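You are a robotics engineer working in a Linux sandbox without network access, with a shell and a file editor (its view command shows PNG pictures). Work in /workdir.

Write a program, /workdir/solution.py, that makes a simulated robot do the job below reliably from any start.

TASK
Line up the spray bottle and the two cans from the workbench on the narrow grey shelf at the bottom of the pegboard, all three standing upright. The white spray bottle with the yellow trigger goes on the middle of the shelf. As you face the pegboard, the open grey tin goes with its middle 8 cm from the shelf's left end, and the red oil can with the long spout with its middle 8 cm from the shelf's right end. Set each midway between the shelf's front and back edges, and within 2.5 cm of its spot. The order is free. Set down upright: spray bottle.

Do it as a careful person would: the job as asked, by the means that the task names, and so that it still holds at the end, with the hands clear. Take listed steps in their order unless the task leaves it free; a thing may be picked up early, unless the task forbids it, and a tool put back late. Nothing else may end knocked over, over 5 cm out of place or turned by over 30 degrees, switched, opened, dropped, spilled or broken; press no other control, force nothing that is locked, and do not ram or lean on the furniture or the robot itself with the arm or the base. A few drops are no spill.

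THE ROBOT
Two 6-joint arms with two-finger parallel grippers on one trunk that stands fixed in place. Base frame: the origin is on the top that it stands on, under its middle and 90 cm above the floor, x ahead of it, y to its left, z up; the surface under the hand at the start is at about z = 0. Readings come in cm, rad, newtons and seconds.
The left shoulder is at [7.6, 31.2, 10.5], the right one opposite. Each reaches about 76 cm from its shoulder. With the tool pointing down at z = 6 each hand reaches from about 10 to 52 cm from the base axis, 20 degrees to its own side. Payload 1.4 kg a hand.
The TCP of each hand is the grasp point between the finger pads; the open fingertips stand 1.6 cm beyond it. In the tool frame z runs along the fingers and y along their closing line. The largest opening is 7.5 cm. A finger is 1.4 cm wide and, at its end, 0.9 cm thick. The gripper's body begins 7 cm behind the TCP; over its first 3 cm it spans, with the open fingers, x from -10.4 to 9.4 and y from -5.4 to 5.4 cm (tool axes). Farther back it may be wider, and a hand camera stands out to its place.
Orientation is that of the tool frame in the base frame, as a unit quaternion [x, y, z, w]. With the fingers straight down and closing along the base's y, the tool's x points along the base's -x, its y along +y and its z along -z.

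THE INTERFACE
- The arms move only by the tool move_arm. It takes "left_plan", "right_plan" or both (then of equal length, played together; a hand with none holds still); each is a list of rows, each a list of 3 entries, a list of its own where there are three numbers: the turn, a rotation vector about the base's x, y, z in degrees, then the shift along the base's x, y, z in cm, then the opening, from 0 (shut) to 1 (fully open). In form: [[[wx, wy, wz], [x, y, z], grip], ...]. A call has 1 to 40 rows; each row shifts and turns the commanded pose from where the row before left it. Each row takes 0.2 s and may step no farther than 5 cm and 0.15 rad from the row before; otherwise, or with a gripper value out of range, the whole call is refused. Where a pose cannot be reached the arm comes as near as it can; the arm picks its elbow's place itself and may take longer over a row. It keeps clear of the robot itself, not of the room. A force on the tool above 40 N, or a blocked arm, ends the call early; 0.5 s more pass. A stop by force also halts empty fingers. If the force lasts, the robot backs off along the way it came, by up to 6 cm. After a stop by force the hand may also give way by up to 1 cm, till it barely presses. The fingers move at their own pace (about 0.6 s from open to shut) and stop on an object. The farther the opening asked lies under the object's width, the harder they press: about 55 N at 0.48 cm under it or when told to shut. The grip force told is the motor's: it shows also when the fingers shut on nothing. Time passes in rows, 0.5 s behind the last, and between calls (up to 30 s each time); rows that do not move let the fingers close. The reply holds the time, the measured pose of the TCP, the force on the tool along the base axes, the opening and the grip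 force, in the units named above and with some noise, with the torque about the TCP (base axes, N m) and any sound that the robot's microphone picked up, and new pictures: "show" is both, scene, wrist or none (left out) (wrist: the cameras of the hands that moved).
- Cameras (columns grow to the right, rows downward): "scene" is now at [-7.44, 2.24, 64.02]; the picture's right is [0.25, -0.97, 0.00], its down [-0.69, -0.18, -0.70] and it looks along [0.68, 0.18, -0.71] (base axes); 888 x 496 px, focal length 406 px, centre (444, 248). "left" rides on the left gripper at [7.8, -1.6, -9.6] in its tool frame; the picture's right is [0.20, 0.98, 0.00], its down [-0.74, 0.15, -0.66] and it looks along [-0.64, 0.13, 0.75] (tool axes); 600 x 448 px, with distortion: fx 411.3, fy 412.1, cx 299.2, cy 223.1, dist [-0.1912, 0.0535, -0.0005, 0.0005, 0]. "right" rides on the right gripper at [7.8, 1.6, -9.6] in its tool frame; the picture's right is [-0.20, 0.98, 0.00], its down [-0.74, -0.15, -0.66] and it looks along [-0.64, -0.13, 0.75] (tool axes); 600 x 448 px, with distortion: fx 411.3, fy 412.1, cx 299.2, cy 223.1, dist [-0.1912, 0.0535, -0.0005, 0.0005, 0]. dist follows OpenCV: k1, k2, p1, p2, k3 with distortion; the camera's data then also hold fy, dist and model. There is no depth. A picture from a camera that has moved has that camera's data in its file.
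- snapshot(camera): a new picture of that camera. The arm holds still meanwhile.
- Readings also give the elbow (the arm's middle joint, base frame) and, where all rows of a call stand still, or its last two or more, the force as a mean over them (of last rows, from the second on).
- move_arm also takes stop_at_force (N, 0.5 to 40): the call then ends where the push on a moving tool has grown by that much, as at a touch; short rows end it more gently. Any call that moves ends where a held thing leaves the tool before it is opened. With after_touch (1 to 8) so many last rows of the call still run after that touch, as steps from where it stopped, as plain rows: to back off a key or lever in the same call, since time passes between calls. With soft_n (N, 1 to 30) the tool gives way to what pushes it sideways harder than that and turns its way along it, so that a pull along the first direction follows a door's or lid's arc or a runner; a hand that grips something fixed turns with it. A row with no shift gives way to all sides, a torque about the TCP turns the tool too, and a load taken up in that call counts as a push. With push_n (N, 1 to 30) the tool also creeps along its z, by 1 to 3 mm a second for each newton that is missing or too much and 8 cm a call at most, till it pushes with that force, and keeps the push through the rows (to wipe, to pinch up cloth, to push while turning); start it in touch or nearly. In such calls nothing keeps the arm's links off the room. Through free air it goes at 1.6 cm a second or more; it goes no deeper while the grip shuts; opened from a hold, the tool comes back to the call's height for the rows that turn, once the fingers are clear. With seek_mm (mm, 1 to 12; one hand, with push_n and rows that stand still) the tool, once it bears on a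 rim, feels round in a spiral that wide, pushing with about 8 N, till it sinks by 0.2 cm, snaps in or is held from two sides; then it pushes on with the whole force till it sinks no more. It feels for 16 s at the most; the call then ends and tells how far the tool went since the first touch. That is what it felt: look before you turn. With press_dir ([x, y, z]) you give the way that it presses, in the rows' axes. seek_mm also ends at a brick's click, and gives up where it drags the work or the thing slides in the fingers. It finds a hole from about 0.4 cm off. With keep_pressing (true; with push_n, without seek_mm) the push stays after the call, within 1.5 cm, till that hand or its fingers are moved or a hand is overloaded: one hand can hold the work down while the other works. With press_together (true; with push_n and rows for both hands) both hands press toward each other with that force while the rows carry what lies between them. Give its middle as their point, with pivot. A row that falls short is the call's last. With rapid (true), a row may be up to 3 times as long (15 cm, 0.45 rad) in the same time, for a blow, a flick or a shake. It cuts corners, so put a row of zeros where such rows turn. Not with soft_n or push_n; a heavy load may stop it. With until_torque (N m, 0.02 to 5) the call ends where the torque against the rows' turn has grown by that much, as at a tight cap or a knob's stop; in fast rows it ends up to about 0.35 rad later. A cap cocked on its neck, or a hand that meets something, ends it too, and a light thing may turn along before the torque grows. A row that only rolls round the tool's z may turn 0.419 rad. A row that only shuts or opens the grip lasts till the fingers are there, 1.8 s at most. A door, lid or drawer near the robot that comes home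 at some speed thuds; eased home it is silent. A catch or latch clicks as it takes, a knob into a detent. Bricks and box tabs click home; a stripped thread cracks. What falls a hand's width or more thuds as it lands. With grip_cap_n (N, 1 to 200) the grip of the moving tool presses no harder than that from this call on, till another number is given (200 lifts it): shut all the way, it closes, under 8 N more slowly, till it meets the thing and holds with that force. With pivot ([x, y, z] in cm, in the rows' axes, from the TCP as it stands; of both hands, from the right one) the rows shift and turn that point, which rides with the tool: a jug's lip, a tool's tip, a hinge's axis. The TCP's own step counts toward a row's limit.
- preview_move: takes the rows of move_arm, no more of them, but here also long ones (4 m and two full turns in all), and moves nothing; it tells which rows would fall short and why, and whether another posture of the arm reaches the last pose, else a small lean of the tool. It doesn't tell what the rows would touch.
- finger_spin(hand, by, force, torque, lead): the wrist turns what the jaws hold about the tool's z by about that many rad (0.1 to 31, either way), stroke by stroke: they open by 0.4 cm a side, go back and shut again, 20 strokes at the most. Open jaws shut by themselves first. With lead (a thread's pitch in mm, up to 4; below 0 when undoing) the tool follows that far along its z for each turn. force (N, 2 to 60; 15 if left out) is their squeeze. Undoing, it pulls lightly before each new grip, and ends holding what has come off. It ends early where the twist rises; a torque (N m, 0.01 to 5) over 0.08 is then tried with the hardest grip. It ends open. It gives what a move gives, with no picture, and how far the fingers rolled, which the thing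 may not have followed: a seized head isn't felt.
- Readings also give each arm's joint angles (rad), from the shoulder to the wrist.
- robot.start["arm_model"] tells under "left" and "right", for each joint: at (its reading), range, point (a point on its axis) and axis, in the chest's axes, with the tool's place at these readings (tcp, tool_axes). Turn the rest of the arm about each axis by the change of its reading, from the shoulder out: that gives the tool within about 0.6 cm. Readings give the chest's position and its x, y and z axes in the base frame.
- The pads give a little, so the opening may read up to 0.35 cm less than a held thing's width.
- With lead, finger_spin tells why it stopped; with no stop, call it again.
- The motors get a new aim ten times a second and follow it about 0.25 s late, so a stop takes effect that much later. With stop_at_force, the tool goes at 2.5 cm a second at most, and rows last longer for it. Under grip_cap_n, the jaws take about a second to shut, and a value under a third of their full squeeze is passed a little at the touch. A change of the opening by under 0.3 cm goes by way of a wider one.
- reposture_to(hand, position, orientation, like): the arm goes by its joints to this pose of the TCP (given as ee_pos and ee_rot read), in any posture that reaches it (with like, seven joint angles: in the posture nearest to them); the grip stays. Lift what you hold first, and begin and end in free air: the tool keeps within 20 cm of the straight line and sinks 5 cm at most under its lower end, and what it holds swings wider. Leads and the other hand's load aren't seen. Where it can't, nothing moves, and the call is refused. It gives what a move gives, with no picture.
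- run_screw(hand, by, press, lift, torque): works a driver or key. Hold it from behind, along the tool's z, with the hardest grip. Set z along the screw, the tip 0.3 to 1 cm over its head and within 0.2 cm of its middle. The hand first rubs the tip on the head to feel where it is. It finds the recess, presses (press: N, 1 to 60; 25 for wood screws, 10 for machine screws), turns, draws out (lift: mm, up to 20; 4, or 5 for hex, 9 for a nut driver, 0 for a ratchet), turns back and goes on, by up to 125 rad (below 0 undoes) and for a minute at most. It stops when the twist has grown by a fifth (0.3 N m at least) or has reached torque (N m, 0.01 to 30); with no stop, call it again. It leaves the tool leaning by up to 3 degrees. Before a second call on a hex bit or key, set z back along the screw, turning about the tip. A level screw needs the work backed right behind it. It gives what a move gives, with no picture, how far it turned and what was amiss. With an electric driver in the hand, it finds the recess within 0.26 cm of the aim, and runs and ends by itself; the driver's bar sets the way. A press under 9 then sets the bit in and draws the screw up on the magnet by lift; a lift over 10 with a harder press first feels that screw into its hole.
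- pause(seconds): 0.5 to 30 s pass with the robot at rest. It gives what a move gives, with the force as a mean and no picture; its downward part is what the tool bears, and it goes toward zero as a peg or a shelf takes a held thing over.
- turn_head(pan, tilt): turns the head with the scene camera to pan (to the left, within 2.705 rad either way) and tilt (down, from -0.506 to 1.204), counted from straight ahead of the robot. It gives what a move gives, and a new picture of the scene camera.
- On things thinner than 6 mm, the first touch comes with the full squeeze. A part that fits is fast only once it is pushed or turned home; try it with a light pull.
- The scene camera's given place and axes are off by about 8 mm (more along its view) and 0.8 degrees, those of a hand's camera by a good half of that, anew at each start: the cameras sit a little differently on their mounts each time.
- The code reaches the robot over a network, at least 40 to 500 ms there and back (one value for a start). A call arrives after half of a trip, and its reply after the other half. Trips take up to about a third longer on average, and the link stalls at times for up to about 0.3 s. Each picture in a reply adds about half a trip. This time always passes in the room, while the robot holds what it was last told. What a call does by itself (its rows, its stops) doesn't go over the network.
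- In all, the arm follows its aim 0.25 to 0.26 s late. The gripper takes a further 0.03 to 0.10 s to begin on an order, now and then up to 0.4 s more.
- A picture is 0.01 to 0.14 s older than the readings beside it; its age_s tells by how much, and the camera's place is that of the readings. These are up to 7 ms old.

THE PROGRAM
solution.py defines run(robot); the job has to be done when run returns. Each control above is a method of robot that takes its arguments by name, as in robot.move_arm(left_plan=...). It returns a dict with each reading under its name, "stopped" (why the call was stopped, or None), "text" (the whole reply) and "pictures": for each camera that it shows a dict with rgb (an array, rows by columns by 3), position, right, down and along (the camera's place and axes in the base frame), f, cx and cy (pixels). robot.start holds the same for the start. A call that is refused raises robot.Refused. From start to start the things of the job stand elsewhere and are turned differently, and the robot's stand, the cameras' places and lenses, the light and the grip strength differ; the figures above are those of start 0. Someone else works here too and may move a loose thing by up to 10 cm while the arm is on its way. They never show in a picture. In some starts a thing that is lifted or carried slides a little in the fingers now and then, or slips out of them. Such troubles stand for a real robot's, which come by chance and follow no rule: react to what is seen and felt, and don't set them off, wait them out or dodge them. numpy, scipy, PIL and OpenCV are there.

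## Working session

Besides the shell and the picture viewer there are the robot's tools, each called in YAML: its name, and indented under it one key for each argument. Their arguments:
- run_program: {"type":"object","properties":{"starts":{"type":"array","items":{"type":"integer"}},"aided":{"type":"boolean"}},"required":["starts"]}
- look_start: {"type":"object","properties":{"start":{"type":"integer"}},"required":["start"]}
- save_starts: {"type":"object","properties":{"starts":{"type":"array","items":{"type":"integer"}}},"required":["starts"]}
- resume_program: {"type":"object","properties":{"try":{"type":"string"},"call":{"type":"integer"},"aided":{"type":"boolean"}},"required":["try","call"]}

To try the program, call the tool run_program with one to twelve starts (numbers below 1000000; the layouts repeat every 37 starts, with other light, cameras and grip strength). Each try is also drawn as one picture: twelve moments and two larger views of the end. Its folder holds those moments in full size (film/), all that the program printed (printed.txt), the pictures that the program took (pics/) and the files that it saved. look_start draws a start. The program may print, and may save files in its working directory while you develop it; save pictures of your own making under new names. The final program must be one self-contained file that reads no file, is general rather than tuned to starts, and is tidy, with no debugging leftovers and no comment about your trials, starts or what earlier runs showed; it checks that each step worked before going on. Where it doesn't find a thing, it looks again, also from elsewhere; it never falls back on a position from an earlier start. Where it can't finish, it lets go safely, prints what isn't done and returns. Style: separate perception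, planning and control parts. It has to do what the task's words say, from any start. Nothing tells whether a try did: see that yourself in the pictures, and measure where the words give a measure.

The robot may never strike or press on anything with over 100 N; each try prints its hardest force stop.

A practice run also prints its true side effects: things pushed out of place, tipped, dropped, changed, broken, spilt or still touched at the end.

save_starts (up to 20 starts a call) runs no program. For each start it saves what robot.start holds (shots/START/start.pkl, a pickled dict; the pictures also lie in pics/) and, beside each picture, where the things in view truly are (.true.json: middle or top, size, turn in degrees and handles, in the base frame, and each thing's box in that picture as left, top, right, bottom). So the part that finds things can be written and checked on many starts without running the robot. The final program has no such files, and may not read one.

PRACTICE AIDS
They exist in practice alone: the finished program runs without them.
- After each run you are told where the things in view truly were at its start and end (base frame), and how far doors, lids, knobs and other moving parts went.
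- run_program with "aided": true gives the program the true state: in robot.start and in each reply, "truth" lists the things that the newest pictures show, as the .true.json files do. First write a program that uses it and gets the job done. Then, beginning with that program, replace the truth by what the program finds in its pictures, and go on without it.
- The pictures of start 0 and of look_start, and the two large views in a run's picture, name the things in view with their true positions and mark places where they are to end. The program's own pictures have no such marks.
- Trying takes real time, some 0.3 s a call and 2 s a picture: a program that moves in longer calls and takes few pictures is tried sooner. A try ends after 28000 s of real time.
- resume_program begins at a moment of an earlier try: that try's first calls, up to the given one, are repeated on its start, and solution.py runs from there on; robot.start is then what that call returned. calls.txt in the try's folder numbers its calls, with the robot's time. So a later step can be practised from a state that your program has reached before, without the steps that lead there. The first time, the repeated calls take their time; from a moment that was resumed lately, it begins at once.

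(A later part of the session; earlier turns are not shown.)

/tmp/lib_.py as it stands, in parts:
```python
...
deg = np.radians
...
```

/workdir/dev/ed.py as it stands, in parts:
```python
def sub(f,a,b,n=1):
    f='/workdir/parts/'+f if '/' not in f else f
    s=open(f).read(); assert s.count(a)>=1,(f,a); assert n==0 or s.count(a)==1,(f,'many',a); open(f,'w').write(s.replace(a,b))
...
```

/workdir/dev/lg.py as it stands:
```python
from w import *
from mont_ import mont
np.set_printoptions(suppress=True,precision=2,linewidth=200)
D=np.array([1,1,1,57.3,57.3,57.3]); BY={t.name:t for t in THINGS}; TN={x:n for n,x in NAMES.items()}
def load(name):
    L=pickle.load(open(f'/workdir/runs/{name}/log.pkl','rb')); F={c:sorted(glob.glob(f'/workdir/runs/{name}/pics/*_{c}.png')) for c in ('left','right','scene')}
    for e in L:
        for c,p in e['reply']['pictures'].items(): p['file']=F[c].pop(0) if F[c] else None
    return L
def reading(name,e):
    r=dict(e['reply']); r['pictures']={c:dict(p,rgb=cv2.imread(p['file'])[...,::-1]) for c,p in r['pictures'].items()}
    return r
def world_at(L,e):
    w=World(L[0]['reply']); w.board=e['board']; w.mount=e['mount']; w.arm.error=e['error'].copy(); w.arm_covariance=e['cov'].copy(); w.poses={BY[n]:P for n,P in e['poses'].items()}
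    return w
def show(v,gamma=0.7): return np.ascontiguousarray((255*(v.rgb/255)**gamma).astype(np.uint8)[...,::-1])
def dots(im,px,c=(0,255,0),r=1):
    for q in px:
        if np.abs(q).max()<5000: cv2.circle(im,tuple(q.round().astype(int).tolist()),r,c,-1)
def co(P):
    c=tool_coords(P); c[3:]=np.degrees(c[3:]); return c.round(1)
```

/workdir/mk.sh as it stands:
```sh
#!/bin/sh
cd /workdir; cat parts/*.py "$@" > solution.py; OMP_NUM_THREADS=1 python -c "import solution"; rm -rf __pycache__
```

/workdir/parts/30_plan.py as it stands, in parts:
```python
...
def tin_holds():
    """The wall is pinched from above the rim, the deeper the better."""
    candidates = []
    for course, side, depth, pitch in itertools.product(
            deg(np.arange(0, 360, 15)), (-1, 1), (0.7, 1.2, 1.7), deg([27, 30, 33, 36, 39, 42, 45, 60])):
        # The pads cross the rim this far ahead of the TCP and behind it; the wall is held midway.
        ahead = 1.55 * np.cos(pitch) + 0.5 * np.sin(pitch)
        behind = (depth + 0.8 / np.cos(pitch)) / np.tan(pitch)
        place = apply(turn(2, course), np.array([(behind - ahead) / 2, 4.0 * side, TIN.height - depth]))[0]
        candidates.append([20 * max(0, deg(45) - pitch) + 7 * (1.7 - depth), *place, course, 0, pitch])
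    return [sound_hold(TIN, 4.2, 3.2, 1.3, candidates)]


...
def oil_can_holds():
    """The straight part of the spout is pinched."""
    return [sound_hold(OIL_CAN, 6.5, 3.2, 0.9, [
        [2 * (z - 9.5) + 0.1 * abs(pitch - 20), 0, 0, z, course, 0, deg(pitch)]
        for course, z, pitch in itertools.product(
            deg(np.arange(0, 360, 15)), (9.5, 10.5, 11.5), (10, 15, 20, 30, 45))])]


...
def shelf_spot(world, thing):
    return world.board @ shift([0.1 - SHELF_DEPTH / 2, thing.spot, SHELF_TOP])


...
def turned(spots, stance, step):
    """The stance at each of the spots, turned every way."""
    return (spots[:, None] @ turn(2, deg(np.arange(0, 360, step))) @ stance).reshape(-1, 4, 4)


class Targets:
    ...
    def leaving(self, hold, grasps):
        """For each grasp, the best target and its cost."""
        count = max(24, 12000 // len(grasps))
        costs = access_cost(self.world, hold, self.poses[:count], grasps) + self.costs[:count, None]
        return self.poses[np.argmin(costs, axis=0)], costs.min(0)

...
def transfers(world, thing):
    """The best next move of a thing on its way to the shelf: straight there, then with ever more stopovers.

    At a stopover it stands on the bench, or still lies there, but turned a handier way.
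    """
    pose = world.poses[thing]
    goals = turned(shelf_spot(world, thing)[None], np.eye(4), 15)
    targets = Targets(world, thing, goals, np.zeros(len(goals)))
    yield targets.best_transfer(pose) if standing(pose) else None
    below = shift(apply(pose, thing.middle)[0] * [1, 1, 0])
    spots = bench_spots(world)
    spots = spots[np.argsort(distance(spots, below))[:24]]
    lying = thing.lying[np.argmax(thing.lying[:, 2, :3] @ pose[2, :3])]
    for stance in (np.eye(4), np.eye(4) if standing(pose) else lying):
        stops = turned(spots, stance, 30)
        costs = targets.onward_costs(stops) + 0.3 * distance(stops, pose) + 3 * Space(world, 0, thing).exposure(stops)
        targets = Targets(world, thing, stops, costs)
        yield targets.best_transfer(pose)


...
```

```bash
cd /workdir; cat parts/40_hand.py parts/50_job.py
```

```text
# =============================================================================
# Control
# =============================================================================

class Mishap(Exception):
    """A step did not work."""


class Hand:
    """Moves the working arm through true poses and keeps its latest readings."""

    MOST_ROWS = 40
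    FRICTION, MOST_LEAD, MOST_LAG = deg(1.5), deg(3.0), 4.5

    def __init__(self, robot, arm):
        self.robot, self.arm = robot, arm
        self.reading = dict(robot.start)
        self.command = arm.read_pose(self.reading)
        self.opening, self.weight = FULL_OPENING, 0.0
        # The joints come to rest short of their command, which therefore lies this much beyond.
        self.lead = np.zeros(6)

    def sensed(self, name):
        return self.reading[f"{self.arm.side}_{name}"]

    @property
    def pose(self):
        return self.arm.true_pose(self.arm.read_pose(self.reading))

    def bear(self, weight):
        self.weight, self.lead = weight, np.zeros(6)

    def aims(self, poses):
        """The joint angles to ask for, so that the tool with its load truly comes to the poses."""
        joints = self.arm.joints_for(poses)[0]
        return joints - self.arm.sag(joints, self.weight) + self.lead

    def play(self, commands, **options):
        """Send commanded poses as rows."""
        for first in range(0, len(commands), self.MOST_ROWS):
            batch = [self.command, *commands[first:first + self.MOST_ROWS]]
            rows = [[np.degrees(step[3:]).tolist(), step[:3].tolist(), self.opening / FULL_OPENING]
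                    for step in map(difference, batch[1:], batch)]
            try:
                self.reading.update(self.robot.move_arm(**{self.arm.side + "_plan": rows}, **options))
            except self.robot.Refused as refusal:
                raise Mishap(f"a move was refused ({refusal})") from refusal
            # After a call that ends early, the rows go on from where the arm has got to.
            early = self.reading["stopped"] or "out of reach" in self.reading["text"]
            self.command = self.arm.read_pose(self.reading) if early else batch[-1]
            lag = difference(batch[-1], self.arm.frames(self.aims(self.pose))[-1])
            if self.reading["stopped"] or np.linalg.norm(lag * METRIC) > self.MOST_LAG:
                self.lead = np.zeros(6)
                raise Mishap(f"a move ended early ({self.reading['stopped'] or 'the arm fell short'})")

    def follow(self, route, pace, **options):
        """Go through tool poses, easing in and out, at up to pace cm a row."""
        route = np.array([self.pose, *route])
        steps = np.array(list(map(difference, route[1:], route)))
        way = np.r_[0, np.cumsum(np.linalg.norm(steps * METRIC, axis=1) + 1e-6)]
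        lag = self.arm.solve(self.command)[0] - self.aims(self.pose)
        count = int((way[-1] + 30 * np.linalg.norm(lag)) / pace) + 3
        speed = np.minimum(np.minimum(np.arange(count) + 0.5, count - 0.5 - np.arange(count)), 2.5)
        shares = np.cumsum(speed) / speed.sum()
        stops = np.interp(shares * way[-1], way, np.arange(len(way)))
        begun = np.minimum(stops.astype(int), len(steps) - 1)
        poses = np.array([nudge(route[k], (stop - k) * steps[k]) for k, stop in zip(begun, stops)])
        self.play(self.arm.frames(self.aims(poses) + np.outer(1 - shares, lag))[-1], **options)

    def trim_command(self):
        """Correct the reckoned command: in free air it lies no farther off than friction explains."""
        rest = self.aims(self.pose) - self.lead
        lag = np.clip(self.arm.solve(self.command)[0] - rest, -self.FRICTION, self.FRICTION)
        self.command = self.arm.frames(rest + lag)[-1]

    def settle(self, pose, tolerance):
        """Make up for what the joints' friction leaves."""
        for _ in range(3):
            if np.linalg.norm(difference(pose, self.pose) * METRIC * [1, 1, 1, 0.6, 0.6, 0.6]) < tolerance:
                return
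            miss = self.arm.joints_for(pose)[0] - self.arm.joints_for(self.pose)[0]
            self.lead = np.clip(self.lead + 0.8 * miss, -self.MOST_LEAD, self.MOST_LEAD)
            aim = self.arm.frames(self.aims(pose))[-1]
            self.play([nudge(self.command, share * difference(aim, self.command)) for share in (0.4, 0.8, 1.0)])

    def move(self, pose, pace, tolerance):
        self.follow([pose], pace)
        self.settle(pose, tolerance)

    def set_opening(self, opening):
        self.opening = opening
        self.play([self.command] * 2)

    def look(self, cameras):
        self.play([self.command], show=cameras)
        return self.reading


HEAD_POSES = [(0.35, 0.7), (0.35, 1.1), (0.35, 0.45), (0.7, 0.7), (0.0, 0.7), (-0.4, 0.8)]
MOST_STEPS, MOST_MISHAPS = 50, 14
LEG_STEPS = 11


class Job:
    """Fetches one thing after the other, and looks again after every step."""

    def __init__(self, robot):
        self.robot, self.world = robot, World(robot.start)
        self.hand = Hand(robot, self.world.arm)
        self.transfer = None        # the transfer under way
        self.grip = None            # the tool's pose in the frame of the thing that it holds
        self.way_out = None         # where the tool goes straight to before it is free to travel

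    # ---- Looking -----------------------------------------------------------------

    def turn_head(self, pan, tilt):
        self.hand.reading.update(self.robot.turn_head(pan=pan, tilt=tilt))
        return self.world.head_gauge(self.hand.reading)

    def find_board(self):
        if not any(self.turn_head(*pose) for pose in HEAD_POSES):
            raise Mishap("the pegboard was not found")

    def check_things(self, gauge):
        """Make sure that the things which are not in the hand still stand as they did."""
        before = {thing: pose for thing, pose in self.world.poses.items()
                  if self.grip is None or thing is not self.transfer.thing}
        self.world.update([gauge], before)
        for thing, pose in before.items():
            if thing not in self.world.poses or distance(pose, self.world.poses[thing]) > 1.2:
                raise Mishap(f"the {thing.name} is not where it was thought to be")

    def check_grip(self, gauges):
        """Find how the thing lies in the fingers now.  True if it has slid enough to matter."""
        thing, before = self.transfer.thing, self.grip
        if self.hand.sensed("grip_width") < 0.15:
            self.grip = None
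            self.hand.bear(0.0)
            self.world.let_fall(thing)
            raise Mishap(f"the {thing.name} is not in the fingers")
        if self.world.tool_doubt(self.hand.reading)[:3].max() > 0.35:
            gauges = gauges[:1]
        fit = self.world.sight_held(thing, self.grip, gauges, self.hand.reading)
        self.grip = inverse(fit.pose) @ self.hand.pose
        self.world.poses[thing] = fit.pose
        slide = np.abs(apply(inverse(before), thing.outline) - apply(inverse(self.grip), thing.outline)).max()
        return slide > 1.5 or secure(thing, before) != secure(thing, self.grip)

    def sight(self, rest, gauge):
        """Where the thing to be taken stands, as the hand camera sees it."""
        fit = self.world.sight(self.transfer.thing, rest, gauge, self.hand.reading)
        if fit.quality < POOR_FIT or fit.seen < 0.12:
            raise Mishap(f"the hand camera does not show the {self.transfer.thing.name}")
        return fit.pose

    def look(self):
        """Look with both cameras; the hand's picture tells where the tool truly is."""
        if self.world.mount is None:
            return [None, self.world.head_gauge(self.hand.look("scene"))]
        reading = self.hand.look("both")
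        return [self.world.hand_gauge(reading), self.world.head_gauge(reading)]

    def watch(self):
        """Look, and give up the present plan if anything has moved."""
        gauges = self.look()
        if self.grip is not None and self.check_grip(gauges):
            raise Mishap(f"the {self.transfer.thing.name} has slid in the fingers")
        self.check_things(gauges[1])
        return gauges

    def survey(self):
        """Go to a lookout and find the things from there; if need be, from other places too."""
        unseen = list(THINGS)
        for lookout in look_poses(self.world):
            self.travel(lookout, self.rise())
            if self.world.mount is None:
                self.world.calibrate_mount(self.hand.look("wrist"))
            self.world.recount_holes()
            unseen = self.world.update(self.look()[1:], unseen, thorough=True)
            if not unseen:
                return
        for pose in HEAD_POSES[1:]:
            unseen = self.world.update([self.turn_head(*pose)], unseen, thorough=True)
            if not unseen:
                break
        self.turn_head(*HEAD_POSES[0])

    # ---- Moving ------------------------------------------------------------------

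    def back_out(self):
        if self.way_out is not None:
            way_out, self.way_out = self.way_out, None
            self.hand.move(way_out, 0.7, 0.5)

    def rise(self):
        """Take the empty hand above whatever may stand unseen.  Gives the height that it clears."""
        self.back_out()
        way = plan_rise(Space(self.world, self.hand.opening), self.hand.pose, BOTTLE.height)
        if way is None:
            return 0.0
        if len(way) > 1:
            self.hand.follow(way[1:], 1.2)
        return BOTTLE.height

    def travel(self, goal, floor=0.0):
        """Go to a pose by a planned route, and look after every leg of it."""
        self.back_out()
        if self.grip is None:
            route = plan_route(Space(self.world, self.hand.opening, floor=floor), self.hand.pose, goal)
        else:
            space = Space(self.world, self.transfer.hold.width, self.transfer.thing)
            route = plan_route(space, self.hand.pose, goal, inverse(self.grip))
        if not route:
            raise Mishap("no free way was found")
        for count, leg in enumerate(np.array_split(route, len(route) // LEG_STEPS + 1)):
            if count:
                self.watch()
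            self.hand.follow(leg, 2.0 if self.grip is None else 1.5)
            self.hand.trim_command()
            self.hand.settle(leg[-1], 0.8)

    def pick(self):
        """Come to the thing, steering by the hand camera, and grip it."""
        world, hand, (_, thing, hold, grasp, _) = self.world, self.hand, self.transfer
        rest = world.poses[thing]
        world.vain_grasps.append(rest @ grasp)
        hand.set_opening(opening_at(hold, rest))
        entry = best_entries(Space(world, hand.opening, thing), rest[None], (rest @ grasp)[None])[0][0]
        self.travel(entry)
        approach = entry[:3, 3] - (rest @ grasp)[:3, 3]
        rest = self.sight(rest, self.watch()[0])
        for share in (1.0, 0.5, 0.0):
            for _ in range(3):
                self.way_out = shift(approach) @ rest @ grasp
                hand.move(shift(share * approach) @ rest @ grasp, 0.8, 0.2)
                if share < 1:
                    rest = self.sight(rest, world.hand_gauge(hand.look("wrist")))
                if distance(shift(share * approach) @ rest @ grasp, hand.pose) < 0.3 + 0.4 * share:
                    break
        if distance(rest @ grasp, hand.pose) > 0.8:
            raise Mishap(f"the hand does not get to the {thing.name}")
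        self.grip = inverse(rest) @ hand.pose
        hand.set_opening(0.0)
        self.check_grip([world.hand_gauge(hand.look("wrist"))])
        world.vain_grasps.clear()
        self.way_out = None
        hand.bear(thing.weight)
        hand.move(raised(world, world.poses[thing]) @ self.grip, 0.6, 0.4)

    def deliver(self):
        """Carry the held thing to its place, or else to the bench, set it down and let go."""
        world, hand, (_, thing, hold, _, _) = self.world, self.hand, self.transfer
        no_rest = Mishap(f"the {thing.name} cannot be set down as it is held")
        self.check_grip(self.look())
        rest, stance = plan_delivery(world, self.transfer, self.grip)
        if rest is None:
            raise no_rest
        spot = spot_under(rest)
        self.travel(standing_off(world, rest) @ self.grip)
        self.watch()
        for stage in (standing_off, raised, hovering):
            for _ in range(4):
                if distance(stage(world, rest), world.poses[thing]) < (0.3 if stage is hovering else 0.7):
                    break
                rest = plan_rest(world, hold, self.grip, spot, stance, rest @ self.grip)
                if rest is None:
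                    raise no_rest
                hand.move(stage(world, rest) @ self.grip, 0.6, 0.2)
                self.check_grip(self.look())
            self.way_out = None if stage is standing_off else raised(world, rest) @ self.grip
        hand.follow([rest @ self.grip], 0.4)
        hand.bear(0.0)
        hand.follow([shift(-0.3 * UP) @ rest @ self.grip], 0.4)
        self.check_grip(self.look())
        foot = thing.parts[0].rings[0]
        if (apply(world.poses[thing], foot) - apply(rest, foot))[:, 2].max() > 0.9:
            hand.bear(thing.weight)
            raise Mishap(f"the {thing.name} has not come down flat")
        self.release()

    def lower_in_place(self):
        """As a last resort, lower the held thing straight down till it bears, and let go."""
        thing = self.transfer.thing
        lowest = apply(self.hand.pose @ inverse(self.grip), thing.points)[:, 2].min()
        self.world.let_fall(thing)
        drop = lowest - surface_under(self.world.poses[thing])[2, 3]
        with suppress(Mishap):
            self.hand.follow([shift(-drop * UP) @ self.hand.pose], 0.5, stop_at_force=20)
        self.hand.bear(0.0)
        self.release()

    def release(self):
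        world, hand, thing = self.world, self.hand, self.transfer.thing
        rest = world.settled(thing, world.poses[thing])
        hand.set_opening(opening_at(self.transfer.hold, rest))
        self.grip, world.poses[thing] = None, rest
        self.way_out = best_entries(Space(world, hand.opening, thing), rest[None], hand.pose[None])[0][0]

    def advance(self):
        """Do the next transfer, or the rest of the present one.  False if nothing is left to do."""
        if self.grip is None:
            self.survey()
            things = [thing for thing in THINGS if not in_place(self.world, thing)]
            if not things:
                return False
            self.transfer = choose_transfer(self.world, [thing for thing in things if thing in self.world.poses])
            if self.transfer is None:
                raise Mishap("what is left is out of sight or out of reach")
            self.pick()
        self.deliver()
        return True

    def wind_up(self):
        """Set down on the bench what the hand still holds, and take the hand clear."""
        if self.grip is not None:
            spots = bench_spots(self.world)
            nearest = spots[np.argmin(distance(spots, self.hand.pose))]
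            self.transfer = self.transfer._replace(target=nearest @ turn(2, heading(self.transfer.target)))
            with suppress(Mishap):
                self.deliver()
        if self.grip is not None:
            self.lower_in_place()
        self.survey()

    def run(self):
        self.find_board()
        mishaps = 0
        for _ in range(MOST_STEPS):
            try:
                if not self.advance():
                    return
                mishaps = 0
            except Mishap as mishap:
                print(f"Looking again: {mishap}.")
                mishaps += 1
                if mishaps == MOST_MISHAPS:
                    break
        self.wind_up()


def run(robot):
    job = Job(robot)
    try:
        job.run()
    except Mishap as mishap:
        print(f"Stopped: {mishap}.")
    for thing in THINGS:
        if not in_place(job.world, thing):
            print(f"Not done: the {thing.name} does not stand on its spot.")
```

```bash
cd /workdir; cat parts/24_world.py; cat dev/p16.py dev/p17.py dev/p15.py dev/why.py
```

```text
# ---- What is known of the scene ------------------------------------------------

# How far off the arm's foot and joints may be at first, and how much that changes on a long move.
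ARM_DOUBT = np.r_[1.0, 1.0, 0.4, deg([1.5, 1.0, 1.0, 1.5, 2.0, 3.0])]
ARM_DRIFT = np.r_[0.1, 0.1, 0.1, deg([0.3, 0.4, 0.4, 0.7, 0.9, 1.3])]
MOUNT_DOUBT = np.r_[0.3, 0.3, 0.55, deg([0.45, 0.45, 0.5])]
HOLE_NOISE = np.r_[0.05, 0.05, 0.05, deg([0.1, 0.1, 0.1])]
FINGER_RAIL = [-9.0, 1.0, -5.8, 5.8, -8.0, -6.4]
SURE_FIT, GOOD_FIT, POOR_FIT = 0.72, 0.62, 0.45
PARTLY_SEEN, WELL_SEEN = 0.35, 0.55
SLIDES = ([0.5, 0.25, 0.5, 0.02, 0.05, 0.02], [1.5, 0.3, 1.5, 0.04, 0.2, 0.04])
BOARD_GUESS = shift([55.0, 30.0, 0.0])


def error_slopes(pose_of, error):
    """How a pose changes with each of the arm's errors."""
    return np.array([difference(pose_of(error + 1e-4 * step), pose_of(error))
                     for step in np.eye(len(error))]).T / 1e-4


class World:
    """The poses of the board and the things, and the errors of the arm and its camera."""

    def __init__(self, start):
        self.arm, self.idle_arm = Arm(start, "left"), Arm(start, "right")
        self.idle_spheres = np.vstack([np.c_[piece] for piece in self.idle_arm.pieces(start)])
        self.board, self.poses = None, {}
        self.vain_grasps = []       # tool poses at which the hand did not get hold of a thing
        self.head_error = np.eye(4)
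        self.mount = None
        self.arm_covariance, self.last_joints = np.diag(ARM_DOUBT ** 2), None
        self.whites = {}

    def tool(self, reading):
        return self.arm.true_pose(self.arm.read_pose(reading))

    def tool_doubt(self, reading):
        """How far off the tool's pose may be, as a shift and a turn in the base frame."""
        joints = self.arm.read_joints(reading)
        slopes = error_slopes(lambda error: self.arm.true_frames(joints, error)[-1], self.arm.error)
        return np.sqrt(np.diag(slopes @ self.arm_covariance @ slopes.T))

    def recount_holes(self):
        """Let the next picture of the hand camera decide anew which hole is which."""
        self.arm_covariance[:3, :3] += np.diag(ARM_DOUBT[:3] ** 2)

    def gauge(self, name, view, leeway=0.0):
        white = board_white(view, inverse(self.board) @ view.pose)
        if white is None:
            white = self.whites.get(name, np.full(3, 1.2 * np.median(view.rgb)))
        self.whites[name] = white
        return Gauge(view, white, leeway)

    def head_gauge(self, reading):
        """The head camera's picture, lined up with the board; None while the board is not found."""
        picture = reading["pictures"]["scene"]
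        told = camera_pose(picture)
        view = View(picture, told @ self.head_error)
        for centres, radii in self.arm.pieces(reading) + self.idle_arm.pieces(reading):
            view.hide(centres, radii + 0.5)
        if self.board is None:
            found = register(view, inverse(BOARD_GUESS) @ view.pose, (10, 1.5))
            if found is None:
                return None
            board = told @ inverse(found[0])
            ground = apply(board, found[0][:3, 3] * [1, 1, 0] + [35, 10, 0])[0]
            self.board = turn(2, heading(board))
            self.board[:2, 3] = (ground - apply(self.board, found[0][:3, 3] + [35, 10, 0])[0])[:2]
        else:
            found = register(view, inverse(self.board) @ view.pose, (0.6, 0.6))
        if found is not None and found[2] >= 60:
            view.pose = self.board @ found[0]
            self.head_error = inverse(told) @ view.pose
        return self.gauge("scene", view)

    def calibrate_mount(self, reading):
        """Find how the hand camera sits on the gripper from the outline of the fingers."""
        picture = reading["pictures"][self.arm.side]
        told = inverse(self.arm.read_pose(reading)) @ camera_pose(picture)
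        view = View(picture, told)
        view.hide(box_corners(FINGER_RAIL), 0.6)
        gauge = Gauge(view, np.percentile(view.rgb, 70, axis=(0, 1)))
        fit = fit_shape(finger_parts(reading[self.arm.side + "_grip_width"]), np.eye(4), [gauge],
                        MOUNT_DOUBT, told)
        self.mount = inverse(fit.pose) @ told
        return fit.quality

    def hand_gauge(self, reading):
        """The hand camera's picture; the holes in it correct the arm's error."""
        view = View(reading["pictures"][self.arm.side], self.mount)
        view.hide(box_corners(FINGER_RAIL), 0.15)
        for part in finger_parts(reading[self.arm.side + "_grip_width"]):
            view.hide(part.rings.reshape(-1, 3), 0.12)
        joints = self.arm.solve(self.arm.read_pose(reading))[0]
        if self.last_joints is not None:
            moved = np.linalg.norm(joints - self.last_joints)
            self.arm_covariance += np.diag(ARM_DRIFT ** 2) * min(1.0, 0.15 + moved)
        self.last_joints = joints

        def camera(error):
            return inverse(self.board) @ self.arm.true_frames(joints, error)[-1] @ self.mount

        expected = camera(self.arm.error)
        slopes = error_slopes(camera, self.arm.error)
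        spread = slopes @ self.arm_covariance @ slopes.T
        found = register(view, expected, np.sqrt(np.diag(spread)[1:3]) + 0.2)
        self.holes = 0
        if found is not None and found[2] >= 30:
            self.holes = found[2]
            noise = np.linalg.inv(found[1]) + np.diag(HOLE_NOISE ** 2)
            gain = self.arm_covariance @ slopes.T @ np.linalg.inv(spread + noise)
            before = self.arm.error
            for _ in range(3):
                miss = difference(found[0], camera(self.arm.error))
                self.arm.error = before + gain @ (miss + slopes @ (self.arm.error - before))
            self.arm_covariance -= gain @ slopes @ self.arm_covariance
        view.pose = self.board @ camera(self.arm.error)
        return self.gauge(self.arm.side, view, leeway=0.5)

    def screens(self, thing, pose, eye):
        """Hulls of the other things and of the shelf's parts that may stand before a thing."""
        middle = apply(pose, thing.middle)[0]
        hulls = [apply(place, part.rings.reshape(-1, 3))
                 for other, place in self.poses.items() for part in other.parts
                 if other is not thing and np.linalg.norm((place[:3, 3] - eye)[:2]) < np.linalg.norm((middle - eye)[:2])]
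        depth, _, height = apply(inverse(self.board), middle)[0]
        plate, lip = (apply(self.board, box_corners(box)) for box in SHELF)
        if (height > SHELF_TOP) != (eye[2] > SHELF_TOP):
            hulls += [plate, lip]
        elif depth > -SHELF_DEPTH:
            hulls.append(lip)
        return hulls

    def gauges_for(self, thing, pose, gauges):
        return [gauge.without(self.screens(thing, pose, gauge.view.pose[:3, 3])) for gauge in gauges]

    def settled(self, thing, pose):
        """The pose in which a thing rests, standing or lying, if it is near a given one."""
        if standing(pose):
            return stood_up(pose)
        points = apply(pose, thing.points)
        beyond = apply(inverse(self.board), points)[:, 1] > BENCH_LEFT_END
        return shift(-points[beyond == beyond.min(), 2].min() * UP) @ pose

    def fit_resting(self, thing, guess, gauges, doubt):
        """Fit a thing that rests near a guess.  On the shelf it may lean on the lip."""
        guess = anchor = self.settled(thing, guess)
        spread = [doubt, doubt, 0, 0, 0, 0.3 * doubt * (thing is not TIN)]
        if not standing(guess):
            anchor = shift(apply(guess, thing.middle)[0]) @ turn(2, heading(guess @ turn(1, -np.pi / 2)))
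            spread = [doubt, doubt, 0.3, 0.25 * doubt * (thing is not TIN), 0.06, 0.12 * doubt]
        elif on_shelf(guess):
            depth = (inverse(self.board) @ guess)[0, 3]
            guess = anchor = shift((-SHELF_DEPTH / 2 - depth) * self.board[:3, 0]) @ guess
            spread[2:5] = 0.15, 0.05, 0.05
        return fit_shape(thing.parts, guess, self.gauges_for(thing, guess, gauges), spread, anchor)

    def bench_places(self, spacing):
        x, y = np.mgrid[-56:-1:spacing, -50:BENCH_LEFT_END + 3:spacing].reshape(2, -1)
        places = apply(self.board, np.c_[x, y, 0 * x])
        return places[(np.linalg.norm(places - self.arm.foot, axis=1) > 2 * FOOT_RADIUS) & (places[:, 0] > 3)]

    def search_standing(self, thing, gauges, near=None):
        """The best fit of a thing that stands on the bench or on the shelf, anywhere or near a pose."""
        along = np.arange(2 - SHELF_LENGTH / 2, SHELF_LENGTH / 2 - 1)
        shelf = apply(self.board, np.c_[0 * along - SHELF_DEPTH / 2, along, 0 * along + SHELF_TOP])
        stances = turn(2, deg(np.arange(0, 360, 45 if thing is BOTTLE else 360)))
        fits = [NO_FIT]
        for places, count in ((self.bench_places(1.0), 3), (shelf, 1)):
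            if near is not None:
                places = places[np.linalg.norm(places - near[:3, 3], axis=1) < 12]
            fits += [self.fit_resting(thing, guess, gauges, 0.7) for gauge in gauges if len(places)
                     for guess in likely_places(thing.parts, stances, places, gauge, count)]
        best = max(fits, key=worth)
        if thing is TIN or best.quality < POOR_FIT:
            return best
        turned = best_turn(thing.parts[2:], best.pose, self.gauges_for(thing, best.pose, gauges))
        return self.fit_resting(thing, turned, gauges, 0.3)

    def search_lying(self, thing, gauges):
        """The best fit of a thing that has fallen over on the bench."""
        stances = (turn(2, deg(np.arange(0, 360, 10)))[:, None] @ thing.lying).reshape(-1, 4, 4)
        fits = [self.fit_resting(thing, guess, gauges, 0.9) for gauge in gauges
                for guess in likely_places(thing.parts, stances, self.bench_places(1.5), gauge, 6, blur=5)]
        return self.fit_resting(thing, max(fits, key=worth).pose, gauges, 0.5)

    def fits(self, thing, gauges, thorough):
        """Fits of a thing by ever wider searches: near where it was, anywhere, and fallen over."""
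        if thing in self.poses:
            yield self.search_standing(thing, gauges, self.poses[thing])
        if thorough:
            yield self.search_standing(thing, gauges)
            yield self.search_lying(thing, gauges)

    def search(self, thing, gauges, thorough):
        best = NO_FIT
        for fit in self.fits(thing, gauges, thorough):
            best = max(best, fit, key=worth)
            if best.quality > SURE_FIT and best.seen > WELL_SEEN:
                break
        return best

    def update(self, gauges, things, thorough=False):
        """Confirm, correct or look for each of the things.  Gives those that were not seen."""
        unseen = []
        for thing in things:
            fit = self.fit_resting(thing, self.poses[thing], gauges, 0.4) if thing in self.poses else NO_FIT
            if fit.seen < PARTLY_SEEN or fit.quality < GOOD_FIT:
                gone = fit.seen > PARTLY_SEEN and fit.quality < POOR_FIT
                fit = self.search(thing, gauges, thorough)
                if fit.seen < WELL_SEEN or fit.quality < GOOD_FIT:
                    unseen.append(thing)
                    if gone:
                        del self.poses[thing]
                    continue
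            self.poses[thing] = fit.pose
        return unseen

    def let_fall(self, thing):
        """Until it is seen again, a thing that left the fingers is taken to rest right below."""
        pose = self.poses[thing]
        over_shelf = (inverse(self.board) @ pose)[0, 3] > -SHELF_DEPTH
        self.poses[thing] = self.settled(thing, pose if over_shelf else shift(-pose[2, 3] * UP) @ pose)

    def sight(self, thing, guess, gauge, reading):
        """Fit a resting thing as the hand camera sees it, which takes up the tool's error too."""
        doubt = [0.4, 0.4, 0.1, 0.003, 0.003, 0.02] if standing(guess) else [0.6, 0.6, 0.3, 0.04, 0.04, 0.04]
        spread = np.hypot(self.tool_doubt(reading), doubt)
        anchor = shift(self.tool(reading)[:3, 3])
        return fit_shape(thing.parts, guess, self.gauges_for(thing, guess, [gauge]), spread, anchor)

    def sight_held(self, thing, grip, gauges, reading):
        """Fit a thing in the fingers; the grip counts as unchanged unless the hand's picture shows more."""
        tool = self.tool(reading)
        guess = tool @ inverse(grip)
        gauges = self.gauges_for(thing, guess, gauges)
        near, far = (fit_shape(thing.parts, guess, gauges, spread, tool) for spread in SLIDES)
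        better = far.quality > 1.15 * near.quality and far.quality * far.seen > near.quality * near.seen
        fit = far if better and far.quality > GOOD_FIT and far.seen > 0.2 else near
        view, shape = gauges[0].view, outline(thing.parts, guess, gauges[0].view)
        before, after = view.project(apply(np.stack([guess, fit.pose]), shape.points))
        moved = np.abs(((after - before) * shape.normals).sum(-1))[gauges[0].shows(before)]
        return fit if moved.sum() >= 2.0 * len(moved) else fit._replace(pose=guess)
"""feasibility of the layouts under arm errors and perception noise"""
from p1 import *
import collections
rng=np.random.default_rng(int(sys.argv[1])); E=[]
for d in sorted(glob.glob('/workdir/runs/01[56]_start*')+glob.glob('/workdir/runs/02[12]_start*')):
    L=pickle.load(open(d+'/log.pkl','rb')); e=[e for e in L if e['tag'].startswith('advance/pick')][0]
    t=[x['truth']['pegboard shelf'] for x in L if 'pegboard shelf' in x['truth']][0]['top']
    E.append((e['error'],e['board'][:3,3]-[t[0]+5,t[1],0],heading(e['board'])))
for k in range(int(sys.argv[2])):
  for i in range(37):
    w,s=true_world(i); err,off,hd=E[rng.integers(len(E))]; w.arm.error=err
    M=shift(off)@w.board@turn(2,hd)@inverse(w.board); w.board=M@w.board
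    for t in THINGS: w.poses[t]=shift([*rng.normal(0,.25,2),0])@M@w.poses[t]
    out=simulate(w,list(THINGS),False); worst=max(float(l.split(' h')[1].split()[1]) if 'STUCK' not in l else 999 for l in out)
    if worst>100: print(i,[l[:16] for l in out],flush=True)
from p1 import *
rng=np.random.default_rng(1); E=[]
for d in sorted(glob.glob('/workdir/runs/01[56]_start*')+glob.glob('/workdir/runs/02[12]_start*')):
    L=pickle.load(open(d+'/log.pkl','rb')); e=[e for e in L if e['tag'].startswith('advance/pick')][0]
    t=[x['truth']['pegboard shelf'] for x in L if 'pegboard shelf' in x['truth']][0]['top']
    E.append((e['error'],e['board'][:3,3]-[t[0]+5,t[1],0],heading(e['board'])))
pickle.dump(E,open('errs.pkl','wb'))
def noisy(i,k):
    w,s=true_world(i); err,off,hd=E[k]; w.arm.error=err
    M=shift(off)@w.board@turn(2,hd)@inverse(w.board); w.board=M@w.board
    for t in THINGS: w.poses[t]=shift([*rng.normal(0,.25,2),0])@M@w.poses[t]
    return w
if __name__=='__main__':
  print((np.array([e[0] for e in E])*np.r_[1,1,1,[57.3]*6]).std(0))
  for i,th in [(5,OIL_CAN),(19,OIL_CAN),(34,TIN)]:
    n=0
    for k in range(len(E)):
        w=noisy(i,k)
        for t in THINGS:
            if t is not th: w.poses[t]=shelf_spot(w,t)
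        if choose_transfer(w,[th]): continue
        n+=1
        if n>3: continue
        P=w.poses[th]; h=HOLDS[th][0]; print('#',i,k,P[:2,3],w.arm.error*np.r_[1,1,1,[57.3]*6])
        sp=Space(w,h.wide,th); T=P@h.grasps; g=sp.clearance(T); g2=sp.clearance(raised(w,P)@h.grasps); c=access_cost(w,h,P[None],h.grasps,True)[0]
        goals=turned(shelf_spot(w,th)[None],np.eye(4),15); cg=access_cost(w,h,goals,h.grasps); j=np.unravel_index(np.argmin(cg),cg.shape); print('  goal',cg.min(),co(goals[j[0]]@h.grasps[j[1]]))
        for j in np.argsort(-np.minimum(g,g2))[:2]: print('  ',co(h.grasps[j]),'%.2f %.2f'%(g[j],g2[j]),c[j],np.degrees(w.arm.joints_for(T[j])[0]).round())
    print('stuck',n,'of',len(E))
"""moved-thing feasibility: each thing shifted by up to 10 cm"""
from p1 import *
rng=np.random.default_rng(int(sys.argv[1])); bad=0
for k in range(int(sys.argv[2])):
    i=rng.integers(37); w,s=true_world(i); th=THINGS[rng.integers(3)]
    while True:
        a=rng.uniform(0,7); P=shift(rng.uniform(3,10)*np.array([np.cos(a),np.sin(a),0]))@w.poses[th]; pts=apply(P,th.outline); b=apply(inverse(w.board),pts)
        if b[:,0].max()<0 and (inverse(w.board)@P)[1,3]<BENCH_LEFT_END-3 and np.linalg.norm((pts-w.arm.foot)[:,:2],axis=1).min()>7 and all(distance(P,w.poses[o])>9 for o in THINGS if o is not th): break
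    w.poses[th]=P; out=simulate(w,list(THINGS),False)
    if any('STUCK' in l for l in out): print(i,th.name,(inverse(w.board)@P)[:2,3],P[:2,3],'r%.0f'%distance(P,shift(w.arm.foot)),out[-1],flush=True)
from p17 import *
def why(sp,T,load=None):
    a=sp.arm; q,slack=a.joints_for(T); c,r=a.spheres(q,sp.opening); b=apply(sp.to_board,c); out={}
    for n,bx in (('sup',SUPPORTS),('obs',sp.obstacles)):
        g=box_distance(b,bx,20)-r; out[n]=(g.min(),g.argmin())
    for t,f in sp.things: g=t.gap(apply(f,c))-r; out[t.name[:3]]=(g.min(),g.argmin())
    g=c[:,2]-r; out['bench']=(1.5*g.min(),g.argmin())
    return 'slack %.2f '%slack+' '.join('%s %.1f#%d'%(k,*v) for k,v in out.items() if v[0]<2.5)+' '+str(np.degrees(q).round())
if __name__=='__main__':
  print(len(UPPER_ARM),len(FOREARM),len(WRIST),len(PALM),len(HAND_CAMERA))
  th=OIL_CAN; h=HOLDS[th][0]
  for k in (0,16,18):
   for withb in (1,0):
    w=noisy(5,k)
    if withb: w.poses[BOTTLE]=shelf_spot(w,BOTTLE)
    sp=Space(w,h.narrow,th); goals=turned(shelf_spot(w,th)[None],np.eye(4),15); T=(goals[:,None]@h.grasps).reshape(-1,4,4); cg=access_cost(w,h,goals,h.grasps).ravel()
    g=np.minimum(sp.clearance(T),sp.clearance(shift([0,0,3.6])@T)); print('#',k,withb,cg.min(),co(T[cg.argmin()]))
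    seen=set()
    for j in np.argsort(-g):
        key=tuple(co(T[j]).round())
        if key in seen: continue
        seen.add(key); print('  ',co(T[j]),'%.2f'%g[j],why(sp,T[j]),'|',why(sp,shift([0,0,3.6])@T[j]))
        if len(seen)>1: break
  w=noisy(34,15); th=TIN; h=HOLDS[th][0]; sp=Space(w,h.wide,th); T=w.poses[th]@h.grasps; g=np.minimum(sp.clearance(T),sp.clearance(shift([0,0,.9])@T))
  for j in np.argsort(-g)[:4]: print('  ',co(T[j]),'%.2f'%g[j],why(sp,T[j]),'|',why(sp,shift([0,0,.9])@T[j]))
```

```bash
cd /workdir/dev; mkdir -p bak/parts_023 && cp ../parts/*.py bak/parts_023/; cat p1.py; cat ed.py; cat spy.py; cat sm.py
```

```text
import time; t0=time.time()
from w import *
np.set_printoptions(suppress=True,precision=1,linewidth=200)
def co(P):
    c=tool_coords(P); c[3:]=np.degrees(c[3:]); return c
def pinfo(space,path,load):
    if not path: return 'NO ROUTE'
    T=np.array(path)
    g=space.clearance(T,None if load is None else T@load,load is not None and not standing(T[0]@load))
    return 'n%d %.1f'%(len(path),g.min())
def simulate(w,todo,routes=True):
    home=look_poses(w)[0]; out=[]
    for _ in range(7):
        if not todo: break
        t0=time.time(); p=choose_transfer(w,todo)
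        if not p: out.append('   STUCK %s %.0fs'%([t.name for t in todo],time.time()-t0)); break
        t1=time.time(); th=p.thing
        pick=w.poses[th]@p.grasp; op=opening_at(p.hold,w.poses[th]); place=p.target@p.grasp
        s=' %-4s%s h%d %2.0f %.0fs '%(th.name[:3],' ' if on_shelf(p.target) else 'STG' if standing(p.target) else 'LIE',[h is p.hold for h in HOLDS[th]].index(True),p.cost,t1-t0)+str(co(p.grasp).round(1)[[0,2,3,5]])+str(co(pick)[3:].round())+str(co(place).round())
        if routes:
            sp=Space(w,op); ent=best_entries(Space(w,op,th),w.poses[th][None],pick[None])[0][0]; r1=plan_route(sp,home,ent)
            sp2=Space(w,p.hold.width,th)
            r2=plan_route(sp2,standing_off(w,w.poses[th])@p.grasp,standing_off(w,p.target)@p.grasp,inverse(p.grasp))
            s+=' | '+pinfo(sp,r1,None)+' | '+pinfo(sp2,r2,inverse(p.grasp))
        w.poses[th]=p.target
        if routes:
            op=opening_at(p.hold,p.target); cur=best_entries(Space(w,op,th),p.target[None],place[None])[0][0]; up=plan_rise(Space(w,op),cur,BOTTLE.height)
            sp3=Space(w,op,floor=0 if up is None else BOTTLE.height); s+=' | '+('' if up else 'NORISE ')+pinfo(sp3,plan_route(sp3,up[-1] if up else cur,home),None)+' %.0fs'%(time.time()-t1)
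        out.append(s)
        if on_shelf(p.target): todo.remove(th)
    return out
if __name__=='__main__':
  print('import %.1f'%(time.time()-t0),[[len(h.grasps) for h in HOLDS[t]] for t in THINGS],[[h.width.round(1) for h in HOLDS[t]] for t in THINGS])
  for i in (map(int,sys.argv[1:]) if sys.argv[1:] else range(37)):
    w,s=true_world(i); out=simulate(w,list(THINGS),False)
    print(i,*[l for l in out if 'spr' in l or 'STUCK' in l or 'STG' in l],sep='\n  ' if len(out)>3 else ' ')
def sub(f,a,b,n=1):
    f='/workdir/parts/'+f if '/' not in f else f
    s=open(f).read(); assert s.count(a)>=1,(f,a); assert n==0 or s.count(a)==1,(f,'many',a); open(f,'w').write(s.replace(a,b))
def between(f,a,b,new):
    f='/workdir/parts/'+f if '/' not in f else f
    s=open(f).read(); i=s.index(a); j=s.index(b,i) if b else len(s); open(f,'w').write(s[:i]+new+s[j:])


# ---- dev: logging
import pickle, time, sys, traceback
_NAMES={'nut tin':TIN,'degreaser spray bottle':BOTTLE,'oil can':OIL_CAN}
_out=open('log.txt','w'); _log=[]; _S={'truth':{},'n':0,'job':None}
def _say(*a): print(*a,file=_out,flush=True)
def _co(P):
    c=tool_coords(P); c[3:]=np.degrees(c[3:]); return c.round(1)
def _where():
    f=sys._getframe(2); names=[]
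    while f:
        if isinstance(f.f_locals.get('self'),Job): names.append(f.f_code.co_name+':%d'%f.f_lineno)
        f=f.f_back
    return '/'.join(n.split(':')[0] for n in names[::-1][1:])
def _note(r):
    for x in r.get('truth') or []: _S['truth'][x['name']]=dict(x,n=_S['n'])
class _Spy:
    def __init__(s,robot): s.r=robot; s.start=robot.start; s.Refused=robot.Refused; _note(robot.start); s.keep('start',{},robot.start,'')
    def keep(s,name,k,r,tag):
        j=_S['job']; slim={a:b for a,b in r.items() if a not in('pictures','text')}
        slim['pictures']={c:{a:b for a,b in p.items() if a!='rgb'} for c,p in r.get('pictures',{}).items()}
        st={} if j is None else dict(command=j.hand.command,lead=j.hand.lead,weight=j.hand.weight,opening=j.hand.opening,error=j.world.arm.error.copy(),mount=j.world.mount,board=j.world.board,grip=j.grip,thing=j.transfer and j.transfer.thing.name,grasp=j.transfer and j.transfer.grasp,poses={t.name:P for t,P in j.world.poses.items()},cov=j.world.arm_covariance.copy())
        _log.append(dict(n=_S['n'],tag=tag,call=name,rows=len(k.get('left_plan',[])),reply=slim,truth=dict(_S['truth']),**st))
    def __getattr__(s,n):
        def f(**k):
            r=getattr(s.r,n)(**k); _S['n']+=1; _note(r); tag=_where(); s.keep(n,k,r,tag); j=_S['job']
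            snd=[l for l in r['text'].split('\n') if 'sound' in l or 'heard' in l]
            P=j.world.tool(r)
            _say(_S['n'],'t%.0f'%r['t'],tag,'rows',len(k.get('left_plan',[])),k.get('show',''),_co(P),'w',r['left_grip_width'],'lead',np.degrees(j.hand.lead).round(1),'F',np.round(r['left_contact_force']),r['stopped'] or '',*snd)
            return r
        return f
def _vs(th,P):
    t=_S['truth'].get([n for n,x in _NAMES.items() if x is th][0]); sh=_S['truth'].get('pegboard shelf'); b=_S['job'].world.board
    if t is None: return ''
    c=apply(P,np.array([-.8*(th is BOTTLE),0,th.height/2]))[0]
    off=0 if sh is None else np.r_[b[:2,3]-np.array(sh['top'][:2])-[5,0],0]
    return 'err %s tilt %.1f/%d yaw %.0f true %s%s'%((c-off-t['centre']).round(2),np.degrees(lean(P)),t['tilt'],np.degrees(wrap(heading(P)-deg(t['yaw']))),t['centre'],'' if t['n']==_S['n'] else ' OLD')
def _wrap(cls,name,show):
    old=getattr(cls,name)
    def new(self,*a,**k):
        t0=time.time(); r=old(self,*a,**k); s=show(self,a,r)
        if s: _say('     ',name,s,'%.1fs'%(time.time()-t0))
        return r
    setattr(cls,name,new)
_fit=lambda w,a,f:'%s q%.2f s%.2f %s'%(a[0].name[:3],f.quality,f.seen,_vs(a[0],f.pose))
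_wrap(World,'sight',_fit); _wrap(World,'search',lambda w,a,f:_fit(w,a,f) if a[2] or f.quality>.6 and f.seen>.5 else '')
_wrap(World,'sight_held',lambda w,a,f:_fit(w,a,f)+' ng%d grip %s'%(len(a[2]),(difference(inverse(f.pose)@w.tool(a[3]),_S['job'].transfer.grasp)*[1,1,1,57.3,57.3,57.3]).round(1)))
_wrap(World,'fit_resting',lambda w,a,f:_fit(w,a,f) if a[3]==0.4 and (f.quality<0.7 or f.seen<.5) else '')
_wrap(World,'hand_gauge',lambda w,a,g:'holes %d doubt %s'%(w.holes,(w.tool_doubt(a[0])*[1,1,1,57.3,57.3,57.3]).round(1)))
_wrap(World,'calibrate_mount',lambda w,a,q:'q%.2f'%q)
_choose=choose_transfer
def choose_transfer(w,things):
    p=_choose(w,things)
    if p: _say('== transfer',p.thing.name,'cost %.0f'%p.cost,_co(w.poses[p.thing]@p.grasp),'->',_co(p.target@p.grasp))
    return p
_print=print
def print(*a,**k):
    _print(*a,**k)
    if not k: _say('!!',*a)
_init=Job.__init__
def _new_init(self,robot): _init(self,robot); _S['job']=self
Job.__init__=_new_init
_run=run
def run(robot):
    np.set_printoptions(suppress=True,precision=2,linewidth=200)
    try: _run(_Spy(robot))
    except Exception: _say(traceback.format_exc()); raise
    finally: pickle.dump(_log,open('log.pkl','wb'))
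"""compact summary of runs"""
import sys,re,glob
from lg import *
for d in sorted(glob.glob(f'/workdir/runs/{sys.argv[1]}_start*'),key=lambda d:int(d.split('start')[1])):
    name=d.split('/')[-1]; txt=open(d+'/log.txt').read(); L=load(name); T=L[-1]['truth']; out=[]
    if 'pegboard shelf' in T:
        sh=np.array(T['pegboard shelf']['top'])
        for th in THINGS:
            t=T[TN[th]]; out.append('%s %s%s'%(th.name[:3],(np.array(t['centre'])-sh-[0,th.spot,th.height/2]).round(1)+0,' TILT %d'%t['tilt'] if t['tilt']>1 else ''))
    print('#',name,'t%.0f'%L[-1]['reply']['t'],'n',len(L),*out)
    n=0; seq=[]
    for l in txt.split('\n'):
        m=re.match(r'(\d+) t',l)
        if m: n=int(m[1])
        if l.startswith('=='): 
            v=re.findall(r'\[(.*?)\]',l); a=v[0].split(); b=v[1].split(); seq.append('%d:%s z%.0f p%.0f%s'%(n,l[12:15],float(a[2]),float(a[5]),'' if float(b[2])>26 else ' STG'))
        if l.startswith('!!'): seq.append('[%d %s]'%(n,l[3:].replace('Looking again: the ','')[:42]))
        if m and re.search('sound|heard',l): seq.append('<%d %s>'%(n,l[l.index('F ['):][14:60]))
        if 'Traceback' in l: seq.append(txt[-300:])
    print('   ',*seq)
```

```bash
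cd /workdir/dev; cat > /tmp/e.py <<'EOF'
from ed import *
f='30_plan.py'
sub(f,"deg([27, 30, 33, 36, 39, 42, 45, 60])","deg([24, 27, 30, 33, 36, 39, 42, 45, 60])")
sub(f,"(9.5, 10.5, 11.5), (10, 15, 20, 30, 45))","(9.5, 10.5, 11.5), (5, 10, 15, 20, 30, 45))")
sub(f,"goals = turned(shelf_spot(world, thing)[None], np.eye(4), 15)","goals = turned(shelf_spot(world, thing)[None], np.eye(4), 7.5)")
sub(f,"count = max(24, 12000 // len(grasps))","count = max(48, 12000 // len(grasps))")
EOF
PYTHONPATH=.:$PYTHONPATH python /tmp/e.py; cat w.py | head -30; ../mk.sh; export OMP_NUM_THREADS=1; time python p1.py 5 19 34; time python p17.py
```

```text
import pickle,sys,time,json,glob
import numpy as np
src=''.join(open(f).read() for f in sorted(glob.glob('/workdir/parts/[123]*.py')))
import os
with open('/tmp/lib_%d'%os.getpid(),'w') as _f: _f.write(src)
os.replace('/tmp/lib_%d'%os.getpid(),'/tmp/lib_.py'); sys.path.insert(0,'/tmp'); sys.dont_write_bytecode=True
from lib_ import *
import lib_
NAMES={'nut tin':TIN,'degreaser spray bottle':BOTTLE,'oil can':OIL_CAN}
def truth(i):
    T={}
    for c in ['left','right','scene']:
        for t in json.load(open(f'/workdir/shots/{i}/pics/000_{c}.true.json'))['things']: T[t['name']]=t
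    if 'pegboard shelf' not in T:
        s=T['bench scale']['centre']; T['pegboard shelf']={'top':[s[0]+5.4,s[1]+67,25.8]}
    return T
def true_pose(th,t):
    P=shift([t['centre'][0],t['centre'][1],t['foot_top_z'][0]])@turn(2,deg(t['yaw']))
    return P@shift([0.8,0,0]) if th is BOTTLE else P
def start(i): return pickle.load(open(f'/workdir/shots/{i}/start.pkl','rb'))
class W: pass
def true_world(i):
    s=start(i); T=truth(i); w=W(); w.vain_grasps=[]; w.arm=Arm(s,'left'); r=Arm(s,'right')
    c,rad=r.spheres(r.read_joints(s),7.5); w.idle_spheres=np.c_[c,rad]
    t=T['pegboard shelf']['top']; w.board=shift([t[0]+5,t[1],0])
    w.poses={th:true_pose(th,T[n]) for n,th in NAMES.items()}
    return w,s
import 1.0 [[962], [101, 52], [719]] [[np.float64(1.0)], [np.float64(3.0), np.float64(3.1)], [np.float64(0.9)]]
5  spr   h0  8 0s [-0.7 14.2 -0.  -7. ][-0.  0. -7.][52. 22. 40. -0.  0. -7.]
19  spr   h0 44 0s [-0.8 21.  -0.  -0. ][-0.  0. -0.][52. 22. 47. -8.  0. -0.]
34
   spr STG h0 55 0s [-0.8 21.  -0.  45. ][-0.  0. 45.][43. 41. 21. -0.  0. 45.]
   spr   h0 10 0s [-0.7 14.2 -0.  -4. ][-0.  0. -4.][52. 37. 40. -0.  0. -4.]
[1.2 1.  0.1 0.8 0.6 0.5 1.2 1.  2.4]
stuck 0 of 38
stuck 0 of 38
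# 34 1 [52.7 44.3] [-0.8 -1.6 -0.1 -1.5 -0.5  0.4  1.7 -0.1  3.7]
  goal 5.2525475367282235 [51.7 54.7 31.1 14.9  0.  27. ]
   [ 3.4 -2.3  5.3 45.   0.  27. ] 1.69 0.79 inf [33. 33. 92. 32. 61. 62.]
   [ 3.6 -2.1  4.8 45.   0.  30. ] 1.60 0.70 inf [31. 33. 91. 33. 58. 62.]
# 34 15 [53.2 47.1] [-1.   1.3  0.1  0.1 -0.1 -0.2 -0.4  0.4  1.7]
  goal 7.078479270154457 [52.6 58.  31.1 15.3  0.  24. ]
   [ -4.1  -0.3   5.3 105.    0.   27. ] 1.03 0.80 inf [ 25.  23. 117. -21.  10.   4.]
   [ -3.8  -1.3   5.3 120.    0.   27. ] 0.85 0.61 inf [ 21.  21. 120. -23.  -7.  -5.]
# 34 21 [51.3 45. ] [-3.  -0.7 -0.3  0.7 -1.2 -0.5 -1.  -0.8  2.3]
  goal 7.1363072330460335 [50.7 55.7 31.1 14.9  0.  24. ]
   [ -4.1  -0.3   5.3 105.    0.   27. ] 0.92 0.68 inf [ 25.  24. 116. -20.  12.   3.]
   [ 3.4 -2.3  5.3 45.   0.  27. ] 1.55 0.65 inf [30. 35. 91. 34. 61. 62.]
stuck 4 of 38
real	0m2.418s
user	0m2.197s
sys	0m0.219s

real	0m38.328s
user	0m27.926s
sys	0m10.365s
```

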